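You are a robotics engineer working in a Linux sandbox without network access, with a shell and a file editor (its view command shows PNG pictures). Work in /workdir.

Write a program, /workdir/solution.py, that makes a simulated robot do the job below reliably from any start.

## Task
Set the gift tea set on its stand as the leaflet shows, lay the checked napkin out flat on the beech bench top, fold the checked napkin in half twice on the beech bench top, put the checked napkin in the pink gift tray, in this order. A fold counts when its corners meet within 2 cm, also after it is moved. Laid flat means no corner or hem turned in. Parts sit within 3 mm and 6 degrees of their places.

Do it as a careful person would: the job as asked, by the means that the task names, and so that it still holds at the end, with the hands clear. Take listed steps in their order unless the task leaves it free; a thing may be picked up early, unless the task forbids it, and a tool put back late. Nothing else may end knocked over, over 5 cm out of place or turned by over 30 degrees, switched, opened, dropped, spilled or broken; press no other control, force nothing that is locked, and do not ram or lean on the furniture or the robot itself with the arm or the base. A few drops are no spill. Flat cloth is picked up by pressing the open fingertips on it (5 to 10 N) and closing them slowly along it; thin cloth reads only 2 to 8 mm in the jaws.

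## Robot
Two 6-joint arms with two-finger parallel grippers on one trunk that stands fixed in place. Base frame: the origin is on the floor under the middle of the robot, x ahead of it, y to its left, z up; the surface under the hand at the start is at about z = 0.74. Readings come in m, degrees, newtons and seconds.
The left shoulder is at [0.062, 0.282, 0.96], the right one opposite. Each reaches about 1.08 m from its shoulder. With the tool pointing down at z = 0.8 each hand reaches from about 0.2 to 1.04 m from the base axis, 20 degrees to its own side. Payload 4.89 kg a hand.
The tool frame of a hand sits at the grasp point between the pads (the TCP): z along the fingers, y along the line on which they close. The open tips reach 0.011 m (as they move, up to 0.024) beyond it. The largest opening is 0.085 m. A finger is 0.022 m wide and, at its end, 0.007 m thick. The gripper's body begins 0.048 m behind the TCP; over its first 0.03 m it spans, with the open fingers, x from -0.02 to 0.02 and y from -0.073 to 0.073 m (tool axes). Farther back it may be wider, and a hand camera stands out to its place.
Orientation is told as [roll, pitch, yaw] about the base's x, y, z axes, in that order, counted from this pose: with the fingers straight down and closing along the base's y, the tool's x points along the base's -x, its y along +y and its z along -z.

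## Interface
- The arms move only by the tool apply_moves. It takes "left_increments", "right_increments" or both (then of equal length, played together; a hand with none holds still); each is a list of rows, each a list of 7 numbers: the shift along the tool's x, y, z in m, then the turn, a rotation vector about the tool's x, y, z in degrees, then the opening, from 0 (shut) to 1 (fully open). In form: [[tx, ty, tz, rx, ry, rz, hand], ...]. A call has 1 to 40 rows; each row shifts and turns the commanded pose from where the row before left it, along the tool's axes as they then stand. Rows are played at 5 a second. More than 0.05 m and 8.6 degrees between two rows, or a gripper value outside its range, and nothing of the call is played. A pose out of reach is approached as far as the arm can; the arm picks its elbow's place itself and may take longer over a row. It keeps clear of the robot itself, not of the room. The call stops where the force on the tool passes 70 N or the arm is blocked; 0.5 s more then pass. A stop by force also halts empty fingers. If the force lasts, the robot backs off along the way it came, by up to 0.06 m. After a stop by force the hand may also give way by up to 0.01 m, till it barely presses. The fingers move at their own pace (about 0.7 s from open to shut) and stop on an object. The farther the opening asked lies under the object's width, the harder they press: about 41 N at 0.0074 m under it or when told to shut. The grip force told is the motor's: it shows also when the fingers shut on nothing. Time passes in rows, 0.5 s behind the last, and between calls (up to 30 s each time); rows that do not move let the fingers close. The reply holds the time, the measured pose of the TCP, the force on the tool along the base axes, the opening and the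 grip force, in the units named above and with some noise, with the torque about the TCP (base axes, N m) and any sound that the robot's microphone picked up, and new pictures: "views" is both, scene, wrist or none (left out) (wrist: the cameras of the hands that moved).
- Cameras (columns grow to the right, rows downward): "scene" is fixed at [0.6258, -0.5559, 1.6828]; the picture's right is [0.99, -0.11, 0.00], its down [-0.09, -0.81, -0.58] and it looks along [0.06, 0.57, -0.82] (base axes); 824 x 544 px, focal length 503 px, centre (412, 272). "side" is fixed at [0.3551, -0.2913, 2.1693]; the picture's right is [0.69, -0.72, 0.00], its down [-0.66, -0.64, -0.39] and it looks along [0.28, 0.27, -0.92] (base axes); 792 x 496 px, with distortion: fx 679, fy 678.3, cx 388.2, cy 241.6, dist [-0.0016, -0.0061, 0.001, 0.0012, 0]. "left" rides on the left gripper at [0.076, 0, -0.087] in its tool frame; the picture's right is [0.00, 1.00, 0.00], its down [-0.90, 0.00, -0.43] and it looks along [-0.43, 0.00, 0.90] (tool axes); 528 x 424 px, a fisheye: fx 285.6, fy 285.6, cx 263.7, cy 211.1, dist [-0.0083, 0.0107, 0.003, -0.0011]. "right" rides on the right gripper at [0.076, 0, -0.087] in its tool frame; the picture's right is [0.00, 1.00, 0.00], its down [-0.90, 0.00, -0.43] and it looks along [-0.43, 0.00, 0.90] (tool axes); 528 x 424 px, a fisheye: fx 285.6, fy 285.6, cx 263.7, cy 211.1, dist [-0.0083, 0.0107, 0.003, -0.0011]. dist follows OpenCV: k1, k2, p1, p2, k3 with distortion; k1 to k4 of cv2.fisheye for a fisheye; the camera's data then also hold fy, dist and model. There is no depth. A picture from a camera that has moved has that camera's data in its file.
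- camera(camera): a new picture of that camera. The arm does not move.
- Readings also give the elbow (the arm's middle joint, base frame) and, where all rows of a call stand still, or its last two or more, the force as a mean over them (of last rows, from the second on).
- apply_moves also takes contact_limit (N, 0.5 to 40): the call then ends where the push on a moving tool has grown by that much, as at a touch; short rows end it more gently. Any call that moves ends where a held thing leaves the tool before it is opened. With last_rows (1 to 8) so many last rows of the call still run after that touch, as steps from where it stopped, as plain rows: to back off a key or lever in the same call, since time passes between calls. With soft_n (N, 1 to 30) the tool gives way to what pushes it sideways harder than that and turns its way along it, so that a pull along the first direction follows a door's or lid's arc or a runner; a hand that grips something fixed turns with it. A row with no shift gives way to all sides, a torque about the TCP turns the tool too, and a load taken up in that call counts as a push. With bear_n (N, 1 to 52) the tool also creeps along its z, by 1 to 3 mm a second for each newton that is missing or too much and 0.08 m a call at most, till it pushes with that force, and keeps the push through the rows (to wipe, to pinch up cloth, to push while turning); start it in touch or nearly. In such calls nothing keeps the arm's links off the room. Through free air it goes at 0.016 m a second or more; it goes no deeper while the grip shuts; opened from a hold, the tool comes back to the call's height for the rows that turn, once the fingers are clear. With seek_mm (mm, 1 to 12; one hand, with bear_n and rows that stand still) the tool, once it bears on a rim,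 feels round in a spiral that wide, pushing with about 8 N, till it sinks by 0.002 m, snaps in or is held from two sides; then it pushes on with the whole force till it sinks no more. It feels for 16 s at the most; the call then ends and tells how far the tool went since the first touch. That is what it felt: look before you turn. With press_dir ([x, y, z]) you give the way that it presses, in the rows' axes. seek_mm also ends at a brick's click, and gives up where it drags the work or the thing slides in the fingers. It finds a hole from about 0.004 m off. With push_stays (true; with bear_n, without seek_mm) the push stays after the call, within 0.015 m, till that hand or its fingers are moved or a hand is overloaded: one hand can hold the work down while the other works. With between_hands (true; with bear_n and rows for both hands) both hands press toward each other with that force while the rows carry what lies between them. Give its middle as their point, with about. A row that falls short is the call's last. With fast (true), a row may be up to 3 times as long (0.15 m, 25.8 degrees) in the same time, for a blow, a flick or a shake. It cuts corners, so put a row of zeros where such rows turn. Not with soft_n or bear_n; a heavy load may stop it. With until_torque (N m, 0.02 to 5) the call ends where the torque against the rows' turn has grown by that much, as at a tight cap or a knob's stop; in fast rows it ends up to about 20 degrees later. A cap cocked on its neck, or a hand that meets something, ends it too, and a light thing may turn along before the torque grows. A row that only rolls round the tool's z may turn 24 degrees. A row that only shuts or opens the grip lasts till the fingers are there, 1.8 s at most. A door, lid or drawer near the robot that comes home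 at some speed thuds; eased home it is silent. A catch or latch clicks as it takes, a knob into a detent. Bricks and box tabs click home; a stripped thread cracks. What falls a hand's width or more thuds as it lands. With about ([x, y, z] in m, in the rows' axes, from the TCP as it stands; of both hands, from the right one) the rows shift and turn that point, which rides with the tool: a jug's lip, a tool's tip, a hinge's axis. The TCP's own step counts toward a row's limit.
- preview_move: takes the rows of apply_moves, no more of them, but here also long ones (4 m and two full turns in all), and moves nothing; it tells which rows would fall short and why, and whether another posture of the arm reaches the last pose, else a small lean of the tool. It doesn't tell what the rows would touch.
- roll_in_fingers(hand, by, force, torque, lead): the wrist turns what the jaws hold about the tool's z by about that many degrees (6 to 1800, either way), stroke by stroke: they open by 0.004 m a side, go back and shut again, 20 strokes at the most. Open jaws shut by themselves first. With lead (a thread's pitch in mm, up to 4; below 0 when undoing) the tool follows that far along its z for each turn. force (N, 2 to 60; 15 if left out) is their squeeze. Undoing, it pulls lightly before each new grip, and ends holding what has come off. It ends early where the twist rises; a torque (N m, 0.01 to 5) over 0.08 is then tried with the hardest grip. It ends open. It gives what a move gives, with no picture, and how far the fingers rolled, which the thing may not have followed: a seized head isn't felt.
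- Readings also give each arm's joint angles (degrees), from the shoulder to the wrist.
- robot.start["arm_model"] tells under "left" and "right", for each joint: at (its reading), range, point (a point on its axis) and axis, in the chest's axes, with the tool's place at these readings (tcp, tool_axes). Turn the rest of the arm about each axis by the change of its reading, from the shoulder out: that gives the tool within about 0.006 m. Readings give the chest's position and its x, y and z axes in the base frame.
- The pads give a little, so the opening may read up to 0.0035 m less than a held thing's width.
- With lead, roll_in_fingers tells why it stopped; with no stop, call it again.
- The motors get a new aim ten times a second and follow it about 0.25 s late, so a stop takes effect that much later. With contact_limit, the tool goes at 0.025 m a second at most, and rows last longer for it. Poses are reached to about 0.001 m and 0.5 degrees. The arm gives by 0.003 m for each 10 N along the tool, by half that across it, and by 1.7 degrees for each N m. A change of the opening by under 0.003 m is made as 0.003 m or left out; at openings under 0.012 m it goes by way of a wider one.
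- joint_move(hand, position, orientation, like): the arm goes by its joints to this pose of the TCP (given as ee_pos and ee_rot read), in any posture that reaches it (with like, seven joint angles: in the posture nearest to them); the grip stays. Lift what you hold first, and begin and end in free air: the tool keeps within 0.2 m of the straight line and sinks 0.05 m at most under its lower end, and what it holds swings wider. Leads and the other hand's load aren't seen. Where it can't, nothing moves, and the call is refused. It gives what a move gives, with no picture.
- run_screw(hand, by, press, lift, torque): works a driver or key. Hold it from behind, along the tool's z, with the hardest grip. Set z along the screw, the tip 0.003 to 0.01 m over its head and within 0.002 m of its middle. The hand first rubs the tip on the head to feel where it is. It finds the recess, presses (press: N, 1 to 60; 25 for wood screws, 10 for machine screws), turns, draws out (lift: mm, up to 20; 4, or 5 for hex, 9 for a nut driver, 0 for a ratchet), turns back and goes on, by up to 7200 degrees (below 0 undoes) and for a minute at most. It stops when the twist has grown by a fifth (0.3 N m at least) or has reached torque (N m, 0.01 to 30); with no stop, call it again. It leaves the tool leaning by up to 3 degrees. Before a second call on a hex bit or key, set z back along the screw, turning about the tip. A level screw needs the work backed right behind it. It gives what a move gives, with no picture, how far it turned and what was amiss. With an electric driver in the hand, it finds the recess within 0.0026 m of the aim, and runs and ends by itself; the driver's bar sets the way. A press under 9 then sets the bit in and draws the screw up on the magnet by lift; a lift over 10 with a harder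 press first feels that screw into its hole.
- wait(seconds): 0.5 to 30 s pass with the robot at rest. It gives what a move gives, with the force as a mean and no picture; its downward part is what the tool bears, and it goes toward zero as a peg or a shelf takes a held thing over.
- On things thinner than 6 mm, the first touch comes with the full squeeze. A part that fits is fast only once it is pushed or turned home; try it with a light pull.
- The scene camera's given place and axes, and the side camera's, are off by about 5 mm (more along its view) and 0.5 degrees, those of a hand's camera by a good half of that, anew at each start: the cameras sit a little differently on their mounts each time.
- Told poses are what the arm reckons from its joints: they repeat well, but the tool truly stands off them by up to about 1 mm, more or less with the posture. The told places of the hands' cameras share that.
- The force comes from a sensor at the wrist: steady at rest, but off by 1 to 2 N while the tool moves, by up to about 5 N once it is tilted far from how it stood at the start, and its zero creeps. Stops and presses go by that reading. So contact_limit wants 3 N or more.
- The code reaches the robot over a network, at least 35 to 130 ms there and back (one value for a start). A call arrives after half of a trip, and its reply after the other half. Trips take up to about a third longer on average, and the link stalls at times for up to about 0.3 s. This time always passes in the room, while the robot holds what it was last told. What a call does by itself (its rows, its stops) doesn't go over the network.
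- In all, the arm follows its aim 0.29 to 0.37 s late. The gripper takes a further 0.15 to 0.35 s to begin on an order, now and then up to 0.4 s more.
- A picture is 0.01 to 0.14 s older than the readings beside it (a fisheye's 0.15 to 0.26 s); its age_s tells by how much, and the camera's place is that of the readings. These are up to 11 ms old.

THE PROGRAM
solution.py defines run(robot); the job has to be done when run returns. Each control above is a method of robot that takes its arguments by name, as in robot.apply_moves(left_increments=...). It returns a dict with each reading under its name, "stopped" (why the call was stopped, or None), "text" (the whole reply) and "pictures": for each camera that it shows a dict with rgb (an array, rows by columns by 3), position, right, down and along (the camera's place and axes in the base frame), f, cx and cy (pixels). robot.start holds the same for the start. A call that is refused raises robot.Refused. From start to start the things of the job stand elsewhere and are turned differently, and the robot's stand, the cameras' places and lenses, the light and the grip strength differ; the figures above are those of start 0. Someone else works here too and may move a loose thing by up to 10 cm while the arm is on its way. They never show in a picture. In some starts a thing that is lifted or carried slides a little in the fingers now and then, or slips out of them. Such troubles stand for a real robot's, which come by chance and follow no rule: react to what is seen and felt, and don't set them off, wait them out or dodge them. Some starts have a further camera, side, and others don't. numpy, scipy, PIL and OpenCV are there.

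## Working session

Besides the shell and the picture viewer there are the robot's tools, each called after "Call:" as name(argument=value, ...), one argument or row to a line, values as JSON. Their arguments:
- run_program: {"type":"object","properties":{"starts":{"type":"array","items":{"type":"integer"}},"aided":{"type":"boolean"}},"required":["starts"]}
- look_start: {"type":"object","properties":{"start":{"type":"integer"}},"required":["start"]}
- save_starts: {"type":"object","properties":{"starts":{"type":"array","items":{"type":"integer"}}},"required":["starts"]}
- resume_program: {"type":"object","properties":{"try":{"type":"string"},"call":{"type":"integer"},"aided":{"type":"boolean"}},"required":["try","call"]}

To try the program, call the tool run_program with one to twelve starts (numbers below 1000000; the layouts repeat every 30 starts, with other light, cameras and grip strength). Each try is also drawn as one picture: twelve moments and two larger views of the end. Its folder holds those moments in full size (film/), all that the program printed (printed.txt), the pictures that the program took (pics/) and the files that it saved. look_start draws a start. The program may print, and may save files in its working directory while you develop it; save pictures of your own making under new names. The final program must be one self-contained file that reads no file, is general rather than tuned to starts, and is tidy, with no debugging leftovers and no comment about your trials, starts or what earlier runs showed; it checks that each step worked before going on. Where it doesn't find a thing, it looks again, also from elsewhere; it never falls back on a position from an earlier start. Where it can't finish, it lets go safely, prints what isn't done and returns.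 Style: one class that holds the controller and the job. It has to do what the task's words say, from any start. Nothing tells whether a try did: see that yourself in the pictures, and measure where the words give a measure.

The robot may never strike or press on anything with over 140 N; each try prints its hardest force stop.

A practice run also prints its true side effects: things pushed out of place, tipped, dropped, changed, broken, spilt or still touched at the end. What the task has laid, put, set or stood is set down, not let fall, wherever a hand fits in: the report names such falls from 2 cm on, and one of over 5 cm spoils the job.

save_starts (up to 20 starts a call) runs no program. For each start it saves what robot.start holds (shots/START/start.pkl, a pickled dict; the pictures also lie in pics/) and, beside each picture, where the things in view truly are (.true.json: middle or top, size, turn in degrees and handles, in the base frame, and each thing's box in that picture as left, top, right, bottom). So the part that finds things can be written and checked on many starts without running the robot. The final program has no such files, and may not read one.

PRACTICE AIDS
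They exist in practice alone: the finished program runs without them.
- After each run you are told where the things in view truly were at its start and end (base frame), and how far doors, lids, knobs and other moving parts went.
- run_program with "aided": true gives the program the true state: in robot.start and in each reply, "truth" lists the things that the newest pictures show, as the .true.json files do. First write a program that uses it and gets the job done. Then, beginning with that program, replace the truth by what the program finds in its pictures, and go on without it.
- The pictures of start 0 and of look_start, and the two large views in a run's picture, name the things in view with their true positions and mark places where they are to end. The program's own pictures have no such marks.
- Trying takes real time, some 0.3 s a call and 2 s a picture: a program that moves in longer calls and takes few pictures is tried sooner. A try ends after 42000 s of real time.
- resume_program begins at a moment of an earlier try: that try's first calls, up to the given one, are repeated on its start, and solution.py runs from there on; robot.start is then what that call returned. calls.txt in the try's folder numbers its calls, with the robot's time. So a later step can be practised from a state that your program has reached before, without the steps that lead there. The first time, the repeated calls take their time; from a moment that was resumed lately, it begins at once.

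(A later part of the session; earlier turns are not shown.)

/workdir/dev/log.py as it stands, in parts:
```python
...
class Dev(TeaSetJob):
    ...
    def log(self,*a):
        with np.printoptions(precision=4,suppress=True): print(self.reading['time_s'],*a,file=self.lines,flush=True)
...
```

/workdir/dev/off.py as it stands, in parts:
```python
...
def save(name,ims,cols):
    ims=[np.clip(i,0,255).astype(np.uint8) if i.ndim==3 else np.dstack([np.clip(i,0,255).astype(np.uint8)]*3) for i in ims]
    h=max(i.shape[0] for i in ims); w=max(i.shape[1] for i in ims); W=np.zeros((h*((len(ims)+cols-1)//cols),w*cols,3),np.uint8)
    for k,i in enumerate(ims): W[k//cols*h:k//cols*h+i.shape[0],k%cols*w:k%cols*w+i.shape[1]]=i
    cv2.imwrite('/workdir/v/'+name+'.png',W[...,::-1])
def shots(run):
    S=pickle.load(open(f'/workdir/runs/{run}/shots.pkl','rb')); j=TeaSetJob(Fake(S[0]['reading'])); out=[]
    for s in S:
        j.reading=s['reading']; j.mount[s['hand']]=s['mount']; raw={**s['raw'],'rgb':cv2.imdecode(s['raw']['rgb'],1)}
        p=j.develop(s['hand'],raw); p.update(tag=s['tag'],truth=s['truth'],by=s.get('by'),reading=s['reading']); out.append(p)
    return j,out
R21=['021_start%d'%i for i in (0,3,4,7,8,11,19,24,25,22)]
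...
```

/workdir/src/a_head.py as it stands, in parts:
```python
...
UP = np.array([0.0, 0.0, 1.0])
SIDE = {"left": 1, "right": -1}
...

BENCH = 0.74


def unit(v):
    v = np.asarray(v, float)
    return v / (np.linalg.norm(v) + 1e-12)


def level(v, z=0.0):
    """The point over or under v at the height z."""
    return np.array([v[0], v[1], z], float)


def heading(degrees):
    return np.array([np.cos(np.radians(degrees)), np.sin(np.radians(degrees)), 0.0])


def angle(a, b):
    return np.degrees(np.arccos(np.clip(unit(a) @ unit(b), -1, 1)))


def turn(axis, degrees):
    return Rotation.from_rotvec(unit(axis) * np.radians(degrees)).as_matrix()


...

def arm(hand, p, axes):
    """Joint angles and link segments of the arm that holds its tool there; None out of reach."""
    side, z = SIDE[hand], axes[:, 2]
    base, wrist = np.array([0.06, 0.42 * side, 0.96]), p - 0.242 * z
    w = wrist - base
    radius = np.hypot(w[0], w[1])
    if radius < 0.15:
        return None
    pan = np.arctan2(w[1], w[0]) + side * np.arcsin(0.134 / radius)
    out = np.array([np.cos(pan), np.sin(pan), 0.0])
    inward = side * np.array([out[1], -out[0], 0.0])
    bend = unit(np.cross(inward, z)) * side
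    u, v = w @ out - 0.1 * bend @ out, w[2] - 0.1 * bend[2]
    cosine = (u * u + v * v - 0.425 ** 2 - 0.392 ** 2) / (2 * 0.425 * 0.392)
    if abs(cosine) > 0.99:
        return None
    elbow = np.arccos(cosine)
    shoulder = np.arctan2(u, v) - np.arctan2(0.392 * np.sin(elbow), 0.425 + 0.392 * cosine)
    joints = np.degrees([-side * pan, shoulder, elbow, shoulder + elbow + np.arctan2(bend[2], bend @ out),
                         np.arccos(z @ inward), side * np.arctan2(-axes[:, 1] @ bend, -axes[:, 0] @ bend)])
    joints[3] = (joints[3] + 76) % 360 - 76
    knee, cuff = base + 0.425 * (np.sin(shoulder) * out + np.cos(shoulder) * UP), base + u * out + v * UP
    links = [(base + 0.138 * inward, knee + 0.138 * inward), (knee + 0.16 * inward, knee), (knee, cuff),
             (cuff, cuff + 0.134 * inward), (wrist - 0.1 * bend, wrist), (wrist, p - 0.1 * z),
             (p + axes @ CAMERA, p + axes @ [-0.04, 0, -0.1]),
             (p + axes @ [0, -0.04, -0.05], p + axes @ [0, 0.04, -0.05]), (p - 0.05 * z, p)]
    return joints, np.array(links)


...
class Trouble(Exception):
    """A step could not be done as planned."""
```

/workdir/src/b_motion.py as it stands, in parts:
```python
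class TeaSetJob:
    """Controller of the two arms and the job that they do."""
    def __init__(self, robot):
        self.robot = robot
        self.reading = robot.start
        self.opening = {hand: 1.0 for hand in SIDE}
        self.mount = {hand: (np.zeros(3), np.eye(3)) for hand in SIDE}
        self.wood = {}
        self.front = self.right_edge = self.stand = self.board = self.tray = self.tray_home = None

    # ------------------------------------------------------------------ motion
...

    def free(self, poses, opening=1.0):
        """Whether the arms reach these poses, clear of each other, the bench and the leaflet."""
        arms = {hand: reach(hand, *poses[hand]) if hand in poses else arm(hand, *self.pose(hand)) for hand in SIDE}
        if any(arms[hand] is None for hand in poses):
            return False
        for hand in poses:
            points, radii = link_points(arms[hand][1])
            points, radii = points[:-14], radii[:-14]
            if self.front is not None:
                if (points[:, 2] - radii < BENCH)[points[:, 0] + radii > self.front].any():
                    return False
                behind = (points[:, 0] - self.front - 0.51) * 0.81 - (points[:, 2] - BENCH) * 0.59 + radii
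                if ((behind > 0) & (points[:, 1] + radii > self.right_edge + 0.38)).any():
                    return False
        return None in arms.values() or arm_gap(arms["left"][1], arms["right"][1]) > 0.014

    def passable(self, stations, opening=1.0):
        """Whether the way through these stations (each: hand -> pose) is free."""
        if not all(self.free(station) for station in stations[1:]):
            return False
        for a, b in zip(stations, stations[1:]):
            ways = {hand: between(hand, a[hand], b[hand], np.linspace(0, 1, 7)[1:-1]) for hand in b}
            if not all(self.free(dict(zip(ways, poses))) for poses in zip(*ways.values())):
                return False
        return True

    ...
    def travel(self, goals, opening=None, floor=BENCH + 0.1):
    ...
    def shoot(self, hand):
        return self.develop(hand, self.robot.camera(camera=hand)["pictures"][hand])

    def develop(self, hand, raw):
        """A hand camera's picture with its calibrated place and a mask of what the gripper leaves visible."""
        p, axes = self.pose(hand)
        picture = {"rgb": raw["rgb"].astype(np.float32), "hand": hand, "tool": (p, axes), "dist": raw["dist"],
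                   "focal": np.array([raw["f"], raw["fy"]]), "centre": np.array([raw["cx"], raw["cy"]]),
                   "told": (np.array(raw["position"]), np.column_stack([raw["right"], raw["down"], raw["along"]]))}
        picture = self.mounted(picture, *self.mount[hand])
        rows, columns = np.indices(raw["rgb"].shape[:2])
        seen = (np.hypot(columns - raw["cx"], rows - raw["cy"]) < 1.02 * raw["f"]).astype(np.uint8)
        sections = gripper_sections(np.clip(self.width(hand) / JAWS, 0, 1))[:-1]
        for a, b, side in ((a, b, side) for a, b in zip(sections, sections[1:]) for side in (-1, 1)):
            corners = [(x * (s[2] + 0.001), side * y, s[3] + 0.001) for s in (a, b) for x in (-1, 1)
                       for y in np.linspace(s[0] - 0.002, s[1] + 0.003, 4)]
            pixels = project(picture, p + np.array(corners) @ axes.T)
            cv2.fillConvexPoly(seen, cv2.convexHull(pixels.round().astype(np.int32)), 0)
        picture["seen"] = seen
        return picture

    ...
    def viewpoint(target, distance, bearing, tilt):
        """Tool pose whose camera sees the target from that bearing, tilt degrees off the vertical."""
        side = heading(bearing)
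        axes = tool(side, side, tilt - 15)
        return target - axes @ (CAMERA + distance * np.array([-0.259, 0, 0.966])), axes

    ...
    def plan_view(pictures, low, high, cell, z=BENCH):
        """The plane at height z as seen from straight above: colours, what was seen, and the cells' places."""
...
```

View /workdir/v/a.png

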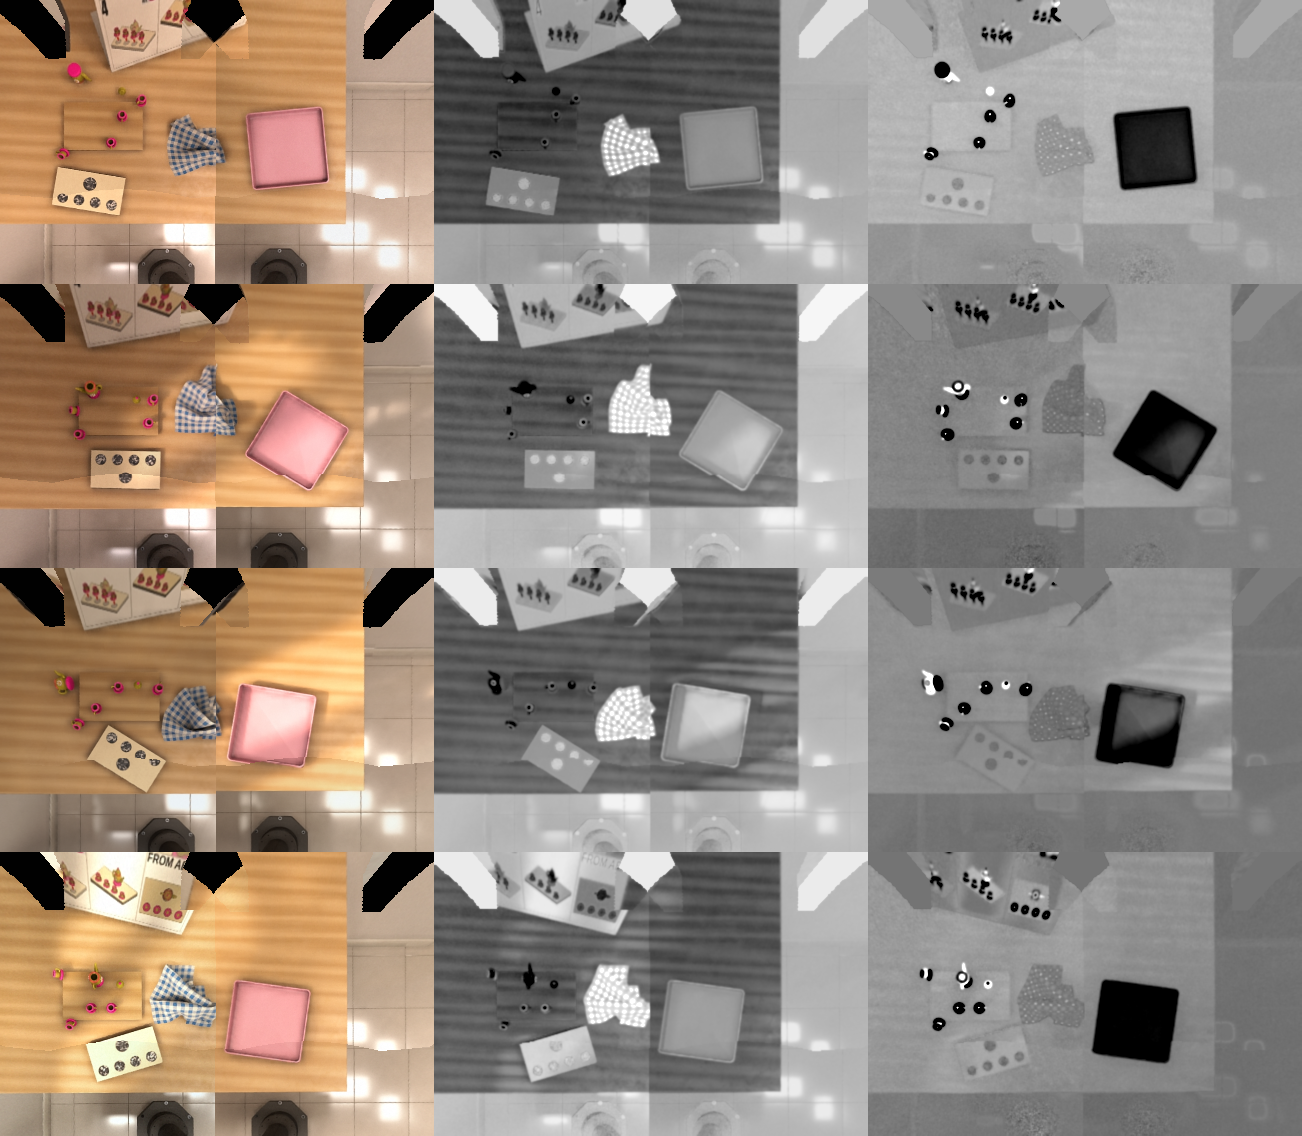

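```bash
cd /workdir; python3 - <<'E'
s=open('src/a_head.py').read()
s=s.replace('''BENCH = 0.74
''','''# The things of the job: half length, half width and height.
BENCH = 0.74
STAND = (0.1, 0.058, 0.014)
BOARD = (0.115, 0.07, 0.013)
TRAY = (0.11, 0.11, 0.022)
NAPKIN = 0.3
SEATS = np.array([[0.0, 0.024], [-0.072, -0.026], [-0.024, -0.026], [0.024, -0.026], [0.072, -0.026]])
SEAT_RADII = np.array([0.0195, 0.016, 0.016, 0.016, 0.016])
''')
s=s.replace('''def arm(hand, p, axes):''','''def tones(image, blur=0.7):
    """Blueness, greenness and brightness of an image in which the beech is grey."""
    red, green, blue = np.log(cv2.GaussianBlur(image, (0, 0), blur) + 4).transpose(2, 0, 1)
    return blue - red, green - red - 0.45 * (blue - red), green


def grown(mask, cells):
    """The mask grown, or below zero shrunk, by so many cells."""
    size = 2 * int(round(abs(cells))) + 1
    disc = cv2.getStructuringElement(cv2.MORPH_ELLIPSE, (size, size))
    return (cv2.dilate if cells > 0 else cv2.erode)(mask.astype(np.uint8), disc) > 0


def blobs(mask, least):
    """The connected parts of a mask that have at least so many cells, largest first."""
    _, labels, stats, _ = cv2.connectedComponentsWithStats(mask.astype(np.uint8))
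    areas = stats[1:, cv2.CC_STAT_AREA]
    return [labels == i + 1 for i in np.argsort(-areas) if areas[i] >= least]


def rectangle(points):
    """Middle, yaw and side lengths of the least rectangle round these points of the bench."""
    middle, sides, yaw = cv2.minAreaRect((points[:, :2] * 1000).astype(np.float32))
    return level(middle) / 1000 + BENCH * UP, yaw, np.array(sides) / 1000


def box_gap(points, place, size):
    """Distance of the points from a box that stands on the bench at place (middle, yaw); below zero inside."""
    local = (points - place[0]) @ turn(UP, place[1])
    out = np.abs(local - [0, 0, size[2] - 1]) - [size[0], size[1], 1]
    return np.linalg.norm(np.maximum(out, 0), axis=-1) + np.minimum(out.max(-1), 0)


def arm(hand, p, axes):''',1)
open('src/a_head.py','w').write(s)
s=open('src/b_motion.py').read()
s=s.replace('''        self.wood = {}
        self.front = self.right_edge = self.stand = self.board = self.tray = self.tray_home = None
''','''        self.balance = {hand: np.ones(3, np.float32) for hand in SIDE}
        self.front = self.right_edge = self.leaflet = self.stand = self.board = None
        self.tray = self.tray_home = self.napkin = None
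''')
s=s.replace('''raw["rgb"].astype(np.float32), "hand"''','''raw["rgb"] * self.balance[hand], "hand"''')
s=s.replace('''            if self.front is not None:
                if (points[:, 2] - radii < BENCH)[points[:, 0] + radii > self.front].any():
                    return False
                behind = (points[:, 0] - self.front - 0.51) * 0.81 - (points[:, 2] - BENCH) * 0.59 + radii
                if ((behind > 0) & (points[:, 1] + radii > self.right_edge + 0.38)).any():
                    return False
''','''            if (points[:, 2] - radii < BENCH).any() or (self.leaflet_gap(points) < radii + 0.005).any():
                return False
''')
s=s.replace("def free(self, poses, opening=1.0)","def free(self, poses)").replace("def passable(self, stations, opening=1.0)","def passable(self, stations)")
s=s.replace('''    def passable(self''','''    def leaflet_gap(self, points):
        """Distance of the points from the wedge that the leaning leaflet fills."""
        if self.leaflet is None:
            return np.ones(len(points))
        foot, back, half = self.leaflet
        q = points - foot
        return np.max([0.59 * q[:, 2] - 0.81 * q @ back, np.abs(q @ np.cross(UP, back)) - half, q[:, 2] - 0.27], 0)

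    def passable(self''')
open('src/b_motion.py','w').write(s)
E
cat > src/c_scene.py <<'E'

    # ------------------------------------------------------------------ the bench and what is on it

    def overview(self, shift=0.0):
        """Four pictures that cover the near part of the bench."""
        pictures = []
        for x, tilt in ((0.43, 0), (0.76, 20)):
            targets = {"left": np.array([x, 0.33 + shift, BENCH]), "right": np.array([x, -0.22 + shift, BENCH])}
            self.travel({hand: self.viewpoint(targets[hand], 0.42, 180, tilt) for hand in SIDE}, 1.0)
            pictures += [self.shoot(hand) for hand in SIDE]
        return pictures

    def balance_colours(self, pictures):
        """Scales each camera's colours so that the beech comes out grey."""
        for hand in SIDE:
            own = [picture for picture in pictures if picture["hand"] == hand]
            image, seen, _ = self.plan_view(own, (0.46, 0.2 * SIDE[hand] - 0.15), (0.85, 0.2 * SIDE[hand] + 0.4), 0.005)
            ratios = np.log((image[seen] + 1) / (image[seen][:, 1:2] + 1))
            warm = ratios[:, 2] < np.median(ratios[:, 2]) + 0.1
            gains = np.exp(-np.median(ratios[warm], 0)).astype(np.float32)
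            self.balance[hand] = self.balance[hand] * gains
            for picture in own:
                picture["rgb"] = picture["rgb"] * gains

    def survey(self):
        for shift in (0.0, 0.07, -0.07):
            pictures = self.overview(shift)
            self.balance_colours(pictures)
            if self.read_bench(pictures):
                return pictures
        raise Trouble("the bench, the stand or the tray was not found")

    def read_bench(self, pictures):
        cell = 0.003
        image, seen, places = self.plan_view(pictures, (0.2, -0.7), (1.1, 0.8), cell)
        blue, green, _ = tones(image)
        wood = seen & (blue < 0.3) & (np.abs(green) < 0.1)
        xs, ys = places[:, 0, 0], places[0, :, 1]
        across = wood[:, (ys > -0.3) & (ys < 0.55)].mean(1) > 0.5
        if not across.any():
            return False
        self.front = xs[across.argmax()]
        self.right_edge = ys[(wood[(xs > self.front) & (xs < self.front + 0.45)].mean(0) > 0.35).argmax()]
        on_bench = seen & (places[..., 0] > self.front + 0.006) & (places[..., 1] > self.right_edge + 0.009)
        cloth = self.cloth_mask(image, on_bench, cell)
        self.napkin = places[cloth].mean(0) if cloth.any() else None
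        paper = on_bench & ~grown(cloth, 3) & (blue > 0.3) & (green > -0.12) & (places[..., 0] > self.front + 0.36)
        paper &= (places[..., 1] > self.right_edge + 0.2) & (places[..., 1] < self.right_edge + 1.1)
        for blob in blobs(grown(grown(paper, -2), 2), 0.01 / cell ** 2)[:1]:
            self.leaflet = self.foot_line(places[blob])
        self.tray = self.tray_home = self.find_tray(pictures)
        self.stand = self.find_stand(pictures)
        self.board = self.find_board(pictures) if self.stand else None
        return None not in (self.tray, self.stand, self.board)

    @staticmethod
    def foot_line(points):
        """Middle, backward direction and half length of the edge on which the leaflet stands."""
        hull = cv2.approxPolyDP(cv2.convexHull(points[:, :2].astype(np.float32)), 0.004, True)[:, 0]
        edges = [(level(a, BENCH), level(b, BENCH)) for a, b in zip(hull, np.roll(hull, -1, 0))]
        a, b = max(edges, key=lambda e: (e[0][1] - e[1][1]) - 0.7 * abs(e[0][0] - e[1][0]))
        length = np.linalg.norm(b - a)
        return (a + b) / 2, np.cross(UP, unit(b - a)), max(length / 2, 0.42 - length / 2)

    def find_tray(self, pictures):
        cell = 0.002
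        image, seen, places = self.plan_view(pictures, (0.2, -0.7), (1.2, 0.3), cell, BENCH + TRAY[2])
        pink = grown(grown(seen & (tones(image)[1] < -0.11), 2), -2)
        for blob in blobs(pink, 0.004 / cell ** 2)[:2]:
            middle, yaw, sides = rectangle(places[blob])
            if np.abs(sides - 2 * TRAY[0]).max() < 0.025:
                return middle, (yaw + 45) % 90 - 45
        return None

    @staticmethod
    def match(maps, pattern, places, reach_out, yaws):
        """Place (middle, yaw) and score of the best fit of pattern(x, y, yaw), one layer for each map."""
        cell = places[1, 0, 0] - places[0, 0, 0]
        n = int(reach_out / cell)
        x, y = np.mgrid[-n:n + 1, -n:n + 1] * cell
        best = (-np.inf, None)
        for yaw in yaws:
            c, s, _ = heading(yaw)
            layers = pattern(c * x + s * y, c * y - s * x, yaw)
            score = sum(cv2.filter2D(m.astype(np.float32), -1, layer.astype(np.float32), borderType=cv2.BORDER_CONSTANT)
                        for m, layer in zip(maps, layers))
            i = np.unravel_index(score.argmax(), score.shape)
            if score[i] > best[0]:
                best = (score[i], (level(places[i], BENCH), float(yaw)))
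        return best

    def find_stand(self, pictures):
        """The stand is a pale sheet with five dark seats."""
        image, seen, places = self.plan_view(pictures, (self.front, -0.2), (self.front + 0.45, 0.75), 0.003, BENCH + STAND[2])
        blue, green, bright = tones(image, 1.2)
        dark = np.clip(cv2.morphologyEx(bright, cv2.MORPH_BLACKHAT, np.ones((17, 17))) / 0.5, 0, 1) * seen
        pale = np.clip(blue / 0.25, 0, 1) * (blue < 0.9) * (green > -0.12) * seen

        def pattern(x, y, _):
            seat = np.any([np.hypot(x - u, y - v) < r - 0.002 for (u, v), r in zip(SEATS, SEAT_RADII)], 0)
            sheet = (np.abs(x) < STAND[0]) & (np.abs(y) < STAND[1])
            around = (np.abs(x) < STAND[0] + 0.012) & (np.abs(y) < STAND[1] + 0.012) & ~sheet
            return seat / seat.sum() - (sheet & ~seat) / (sheet & ~seat).sum(), 0.5 * (sheet / sheet.sum() - around / around.sum())

        score, place = self.match((dark, pale), pattern, places, 0.135, np.arange(0, 360, 3))
        self.scores = [score]
        return place if score > 0.45 else None

    def find_board(self, pictures):
        """The board has the bench's colour, so it is found by its four edges."""
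        slopes = []
        for picture in pictures:
            image, seen, places = self.plan_view([picture], (self.front + 0.1, -0.1), (self.front + 0.5, 0.7), 0.002, BENCH + BOARD[2])
            blue, green, bright = tones(image, 0.8)
            wood = grown(seen & (blue < 0.22) & (np.abs(green) < 0.08), -1) & (box_gap(places, self.stand, STAND) > 0.006)
            slopes.append(np.abs(np.gradient(bright)) * wood)
        slopes = np.clip(np.max(slopes, 0) / 0.06, 0, 1)

        def pattern(x, y, _):
            def line(across, along, length):
                weight = (np.exp(-(across / 0.002) ** 2) - 0.33 * np.exp(-(across / 0.006) ** 2)) * (np.abs(along) < length)
                return weight / weight[weight > 0].sum()
            return line(np.abs(y) - BOARD[1], x, BOARD[0]), line(np.abs(x) - BOARD[0], y, BOARD[1])

        score, place = self.match(slopes, pattern, places, 0.145, np.arange(66, 115, 1.5))
        self.scores.append(score)
        return place if score > 0.2 else None

    @staticmethod
    def cloth_mask(image, where, cell):
        """The napkin: what is paler than beech close to blue checks."""
        blue, green, _ = tones(image, 0.7)
        checks = grown(where & (blue > 1.0), 0.011 / cell)
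        mask = where & checks & (blue > 0.3) & (green > -0.2)
        found = blobs(grown(grown(mask, 1), -1), 0.0012 / cell ** 2)
        if not found:
            return np.zeros_like(where)
        outlines, _ = cv2.findContours(found[0].astype(np.uint8), cv2.RETR_EXTERNAL, cv2.CHAIN_APPROX_NONE)
        return cv2.fillPoly(np.zeros(mask.shape, np.uint8), outlines, 1) > 0
E
python3 - <<'E'
exec(open('dev/off.py').read())
import time
for r in R21:
    j,P=shots(r); S=[p for p in P if p['tag']=='survey']; T={}
    for p in P: T.update(p['truth'])
    t=time.time(); j.balance_colours(S); ok=j.read_bench(S); b=T['beech bench top'][0]['top']
    e=lambda pl,n,m: (np.round((pl[0][:2]-T[n][0]['centre'][:2])*1000).tolist(),round((pl[1]-T[n][0]['yaw']+m/2)%m-m/2)) if pl else None
    L=T.get('tea set leaflet'); le=None
    if L: L=L[0]; back=heading(L['yaw']+90); le=np.round((j.leaflet[0]-L['centre']+0.0965*back)[:2]*1000).tolist(),round(angle(back,j.leaflet[1])),round(j.leaflet[2],3)
    print(r[4:],ok,round((j.front-b[0]+0.39)*1000),round((j.right_edge-b[1]+0.625)*1000),'tray',e(j.tray,'pink gift tray',90),'stand',e(j.stand,'tea set stand',360),'board',e(j.board,'board of tea things',180),np.round(j.scores,2),le,round(time.time()-t,1))
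E
```

```text
start0 True -12 -8 tray ([-4.0, 1.0], 0) stand ([-5.0, 0.0], -1) board ([0.0, -1.0], 0) [1.05 0.43] ([-17.0, 91.0], 1, np.float64(0.313)) 0.9
start3 True -14 -6 tray ([-4.0, 3.0], 0) stand ([-4.0, 0.0], 1) board ([-4.0, 9.0], 0) [1.09 0.5 ] ([4.0, -20.0], 0, np.float64(0.239)) 0.9
start4 True -13 -8 tray ([-3.0, 0.0], 0) stand ([0.0, 4.0], -1) board ([-3.0, 1.0], -2) [1.08 0.66] ([1.0, -4.0], 1, np.float64(0.218)) 0.9
start7 True -12 -7 tray ([-2.0, 2.0], 0) stand ([-3.0, -5.0], 0) board ([0.0, 1.0], 0) [1.17 0.51] ([-32.0, 89.0], 1, np.float64(0.317)) 0.9
start8 True -7 -8 tray ([-6.0, 3.0], 0) stand ([-1.0, 1.0], 0) board ([-161.0, -67.0], -6) [1.09 0.42] ([6.0, 6.0], 2, np.float64(0.217)) 0.9
start11 True -9 -11 tray ([1.0, -2.0], 0) stand ([-2.0, 1.0], 1) board ([-179.0, -27.0], 0) [1.15 0.45] ([-12.0, 76.0], 0, np.float64(0.292)) 0.9
start19 True -12 -8 tray ([1.0, 1.0], 0) stand ([-8.0, 3.0], 0) board ([-4.0, -1.0], 0) [1.02 0.67] ([-20.0, -80.0], 1, np.float64(0.298)) 0.9
start24 True -12 -14 tray ([-0.0, 1.0], 1) stand ([-6.0, -6.0], 2) board ([-2.0, -5.0], 0) [1.14 0.43] ([-15.0, 66.0], 0, np.float64(0.284)) 0.9
start25 True -13 -10 tray ([-1.0, -2.0], 0) stand ([-6.0, -1.0], 2) board ([-3.0, -5.0], 0) [1.06 0.54] ([-4.0, -27.0], 1, np.float64(0.245)) 0.9
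start22 True -12 -5 tray ([-2.0, 7.0], 0) stand ([-4.0, -3.0], 1) board ([-1.0, 8.0], -1) [0.99 0.55] ([1.0, 61.0], 1, np.float64(0.279)) 0.9
```

```bash
cd /workdir; python3 - <<'E'
exec(open('dev/off.py').read())
ims=[]
for r in ('021_start3','021_start8','021_start11','021_start22'):
    j,P=shots(r); S=[p for p in P if p['tag']=='survey']; j.balance_colours(S); j.read_bench(S); b=P[1]['truth'].get('board of tea things',P[0]['truth'].get('board of tea things'))[0]['centre']
    for p in (S[0],S[2],[p for p in P if p['tag']=='stand'][0]):
        im,seen,pl=j.plan_view([p],(b[0]-0.12,b[1]-0.17),(b[0]+0.12,b[1]+0.17),0.001,0.753); br=tones(im,1.0)[2]
        ims.append((128+(br-cv2.GaussianBlur(br,(0,0),10))*500)[::-1,::-1])
save('a',ims,3)
E
```

```text
(no output)
```

View /workdir/v/a.png

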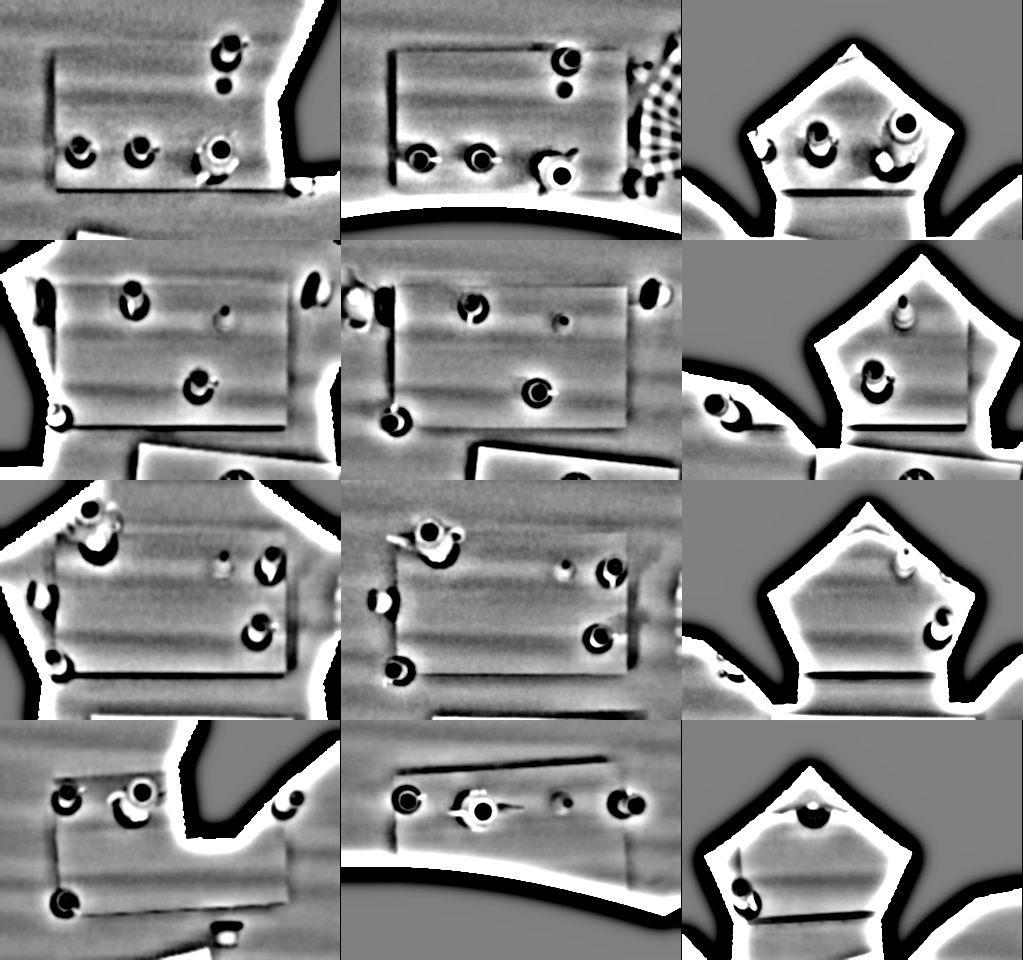

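```bash
cd /workdir; python3 - <<'E'
s=open('src/c_scene.py').read()
a=s.index('    def find_board'); b=s.index('    @staticmethod\n    def cloth_mask')
s=s[:a]+'''    def find_board(self, pictures):
        """The board has the bench's colour, so it is found by the shade outside its four edges."""
        slopes, counts = 0, 0
        for picture in pictures:
            image, seen, places = self.plan_view([picture], (self.front + 0.1, -0.1), (self.front + 0.5, 0.7), 0.002, BENCH + BOARD[2])
            blue, green, bright = tones(image, 0.7)
            wood = grown(seen, -3) & grown((blue < 0.25) & (np.abs(green) < 0.09), -1) & (box_gap(places, self.stand, STAND) > 0.008)
            slopes = slopes + np.clip(np.array(np.gradient(bright)) / 0.05, -1, 1) * wood
            counts = counts + wood

        def pattern(x, y, yaw):
            def edges(across, half, along, length):
                weight = np.exp(-((np.abs(across) - half) / 0.002) ** 2) * (np.abs(along) < length)
                return -np.sign(across) * weight / weight.sum()
            c, s, _ = heading(yaw)
            ends, sides = edges(x, BOARD[0], y, BOARD[1]), edges(y, BOARD[1], x, BOARD[0])
            return c * ends - s * sides, s * ends + c * sides

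        score, place = self.match(slopes / np.maximum(counts, 1), pattern, places, 0.14, np.arange(66, 115, 1.5))
        self.scores.append(score)
        return place if score > 0.3 else None

'''+s[b:]
s=s.replace("self.front = xs[across.argmax()]","self.front = xs[across.argmax()] + 0.01")
s=s.replace("> 0.35).argmax()]","> 0.35).argmax()] + 0.008")
s=s.replace("(places[..., 0] > self.front + 0.006) & (places[..., 1] > self.right_edge + 0.009)","(places[..., 0] > self.front) & (places[..., 1] > self.right_edge)")
open('src/c_scene.py','w').write(s)
E
cat > dev/t_survey.py <<'E'
exec(open('dev/off.py').read())
for r in sys.argv[1:] or R21:
    j,P=shots(r); S=P[:4]; T={}
    for p in P[::-1]: T.update(p['truth'])
    j.balance_colours(S); ok=j.read_bench(S); b=T['beech bench top'][0]['top']
    e=lambda pl,n,m: (np.round((pl[0][:2]-T[n][0]['centre'][:2])*1000).tolist(),round((pl[1]-T[n][0]['yaw']+m/2)%m-m/2)) if pl else None
    print(r[4:],ok,round((j.front-b[0]+0.39)*1000),round((j.right_edge-b[1]+0.625)*1000),'board',e(j.board,'board of tea things',180),np.round(j.scores,2))
E
python3 dev/t_survey.py
```

```text
start0 True -2 0 board ([0.0, -1.0], 0) [1.05 0.86]
start3 True -4 2 board ([28.0, 239.0], -4) [1.08 0.81]
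start4 True -3 0 board ([-3.0, 1.0], 0) [1.09 1.05]
start7 True -2 1 board ([0.0, -7.0], 0) [1.16 1.03]
start8 True 3 0 board ([3.0, 1.0], -2) [1.09 0.8 ]
start11 True 1 -3 board ([-33.0, -1.0], 0) [1.15 0.89]
start19 True -2 0 board ([-4.0, 1.0], 0) [1.   1.04]
start24 True -2 -6 board ([-74.0, -3.0], 0) [1.14 0.67]
start25 True -3 -2 board ([-3.0, -3.0], 0) [1.06 0.88]
start22 True -2 3 board ([37.0, 238.0], -8) [1.02 0.54]
```

```bash
cd /workdir; python3 - <<'E'
s=open('src/c_scene.py').read()
s=s.replace('''            slopes = slopes + np.clip(np.array(np.gradient(bright)) / 0.05, -1, 1) * wood
''','''            sharp = bright - cv2.GaussianBlur(bright, (0, 0), 2)
            slopes = slopes + np.tanh(np.array(np.gradient(sharp)) / 0.015) * wood
''')
s=s.replace("wood = grown(seen, -3) & grown((blue < 0.25) & (np.abs(green) < 0.09), -1)","wood = grown(seen, -5) & grown((blue < 0.25) & (np.abs(green) < 0.09), -2)")
open('src/c_scene.py','w').write(s)
E
python3 dev/t_survey.py
```

```text
start0 True -2 0 board ([0.0, -1.0], 0) [1.05 0.73]
start3 True -4 2 board ([0.0, -1.0], 0) [1.08 0.63]
start4 True -3 0 board ([-5.0, 1.0], 0) [1.09 0.86]
start7 True -2 1 board ([-2.0, -7.0], 0) [1.16 1.  ]
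start8 True 3 0 board ([3.0, 1.0], 0) [1.09 0.61]
start11 True 1 -3 board ([-31.0, -1.0], 0) [1.15 0.66]
start19 True -2 0 board ([-4.0, 1.0], 0) [1.   0.72]
start24 True -2 -6 board ([-34.0, -3.0], 0) [1.14 0.71]
start25 True -3 -2 board ([-3.0, -3.0], 0) [1.06 0.92]
start22 True -2 3 board ([135.0, -140.0], -4) [1.02 0.56]
```

```bash
cd /workdir; python3 - <<'E'
exec(open('dev/off.py').read())
ims=[]
old=TeaSetJob.match
def spy(maps,*a):
    if isinstance(maps,np.ndarray): ims.append(np.hstack([128+120*m[::-1,::-1] for m in maps]))
    return old(maps,*a)
TeaSetJob.match=staticmethod(spy)
for r in ('021_start11','021_start24','021_start22'):
    j,P=shots(r); S=P[:4]; j.balance_colours(S); j.read_bench(S)
save('a',ims,1)
E
```

```text
(no output)
```

View /workdir/v/a.png

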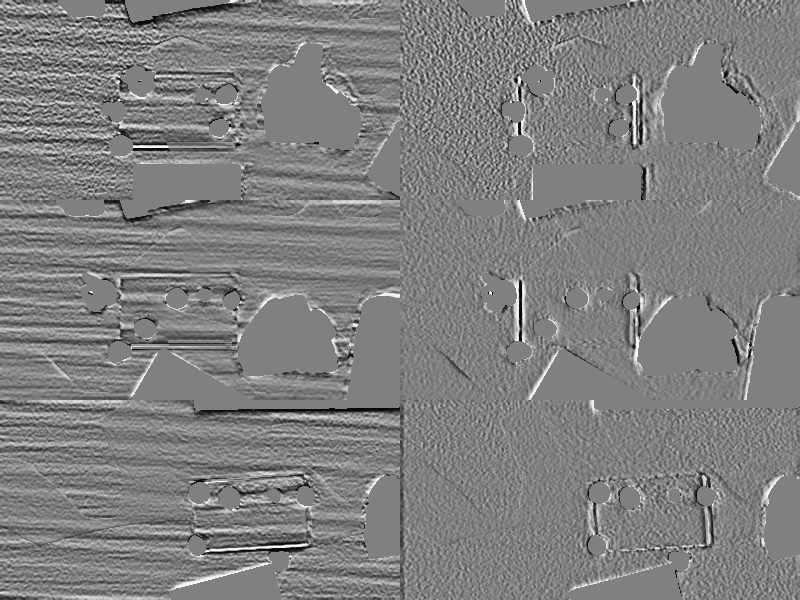

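```bash
cd /workdir; python3 - <<'E'
s=open('src/c_scene.py').read()
a=s.index('    def find_board'); b=s.index('    @staticmethod\n    def cloth_mask')
s=s[:a]+'''    def find_board(self, pictures):
        """The board has the bench's colour, so it is found by the shade outside its four edges."""
        rises = 0
        for picture in pictures:
            image, seen, places = self.plan_view([picture], (self.front + 0.1, -0.1), (self.front + 0.5, 0.7), 0.002, BENCH + BOARD[2])
            blue, green, bright = tones(image, 0.6)
            wood = grown(seen, -3) & grown((blue < 0.3) & (np.abs(green) < 0.1), -2) & (box_gap(places, self.stand, STAND) > 0.008)
            slopes = [cv2.blur(slope * wood, size) for slope, size in zip(np.gradient(bright), ((5, 1), (1, 5)))]
            rises = np.maximum(rises, [np.clip((sign * slope - 0.015) / 0.06, 0, 1) for slope in slopes for sign in (1, -1)])

        def pattern(x, y, _):
            def edge(across, along, length):
                weight = (np.exp(-(across / 0.0025) ** 2) - 0.25 * np.exp(-((across - 0.01) / 0.005) ** 2)) * (np.abs(along) < length)
                return weight / weight[weight > 0].sum()
            return [edge(BOARD[1] - sign * y, x, BOARD[0]) for sign in (1, -1)] + [edge(BOARD[0] + sign * x, y, BOARD[1]) for sign in (1, -1)]

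        score, place = self.match(rises, pattern, places, 0.14, np.arange(66, 115, 1.5))
        self.scores.append(score)
        return place if score > 0.6 else None

'''+s[b:]
open('src/c_scene.py','w').write(s)
E
python3 dev/t_survey.py
```

```text
start0 True -2 0 board ([0.0, -1.0], 0) [1.05 1.85]
start3 True -4 2 board ([0.0, -1.0], 0) [1.08 2.14]
start4 True -3 0 board ([-3.0, 1.0], 0) [1.09 2.61]
start7 True -2 1 board ([-2.0, -7.0], 0) [1.16 1.84]
start8 True 3 0 board ([5.0, 1.0], -2) [1.09 2.26]
start11 True 1 -3 board ([-1.0, -1.0], 2) [1.15 1.99]
start19 True -2 0 board ([-4.0, -1.0], 0) [1.  3.2]
start24 True -2 -6 board ([-4.0, -1.0], 0) [1.14 1.53]
start25 True -3 -2 board ([-3.0, -3.0], 0) [1.06 2.08]
start22 True -2 3 board ([-1.0, 6.0], -1) [1.02 2.24]
```

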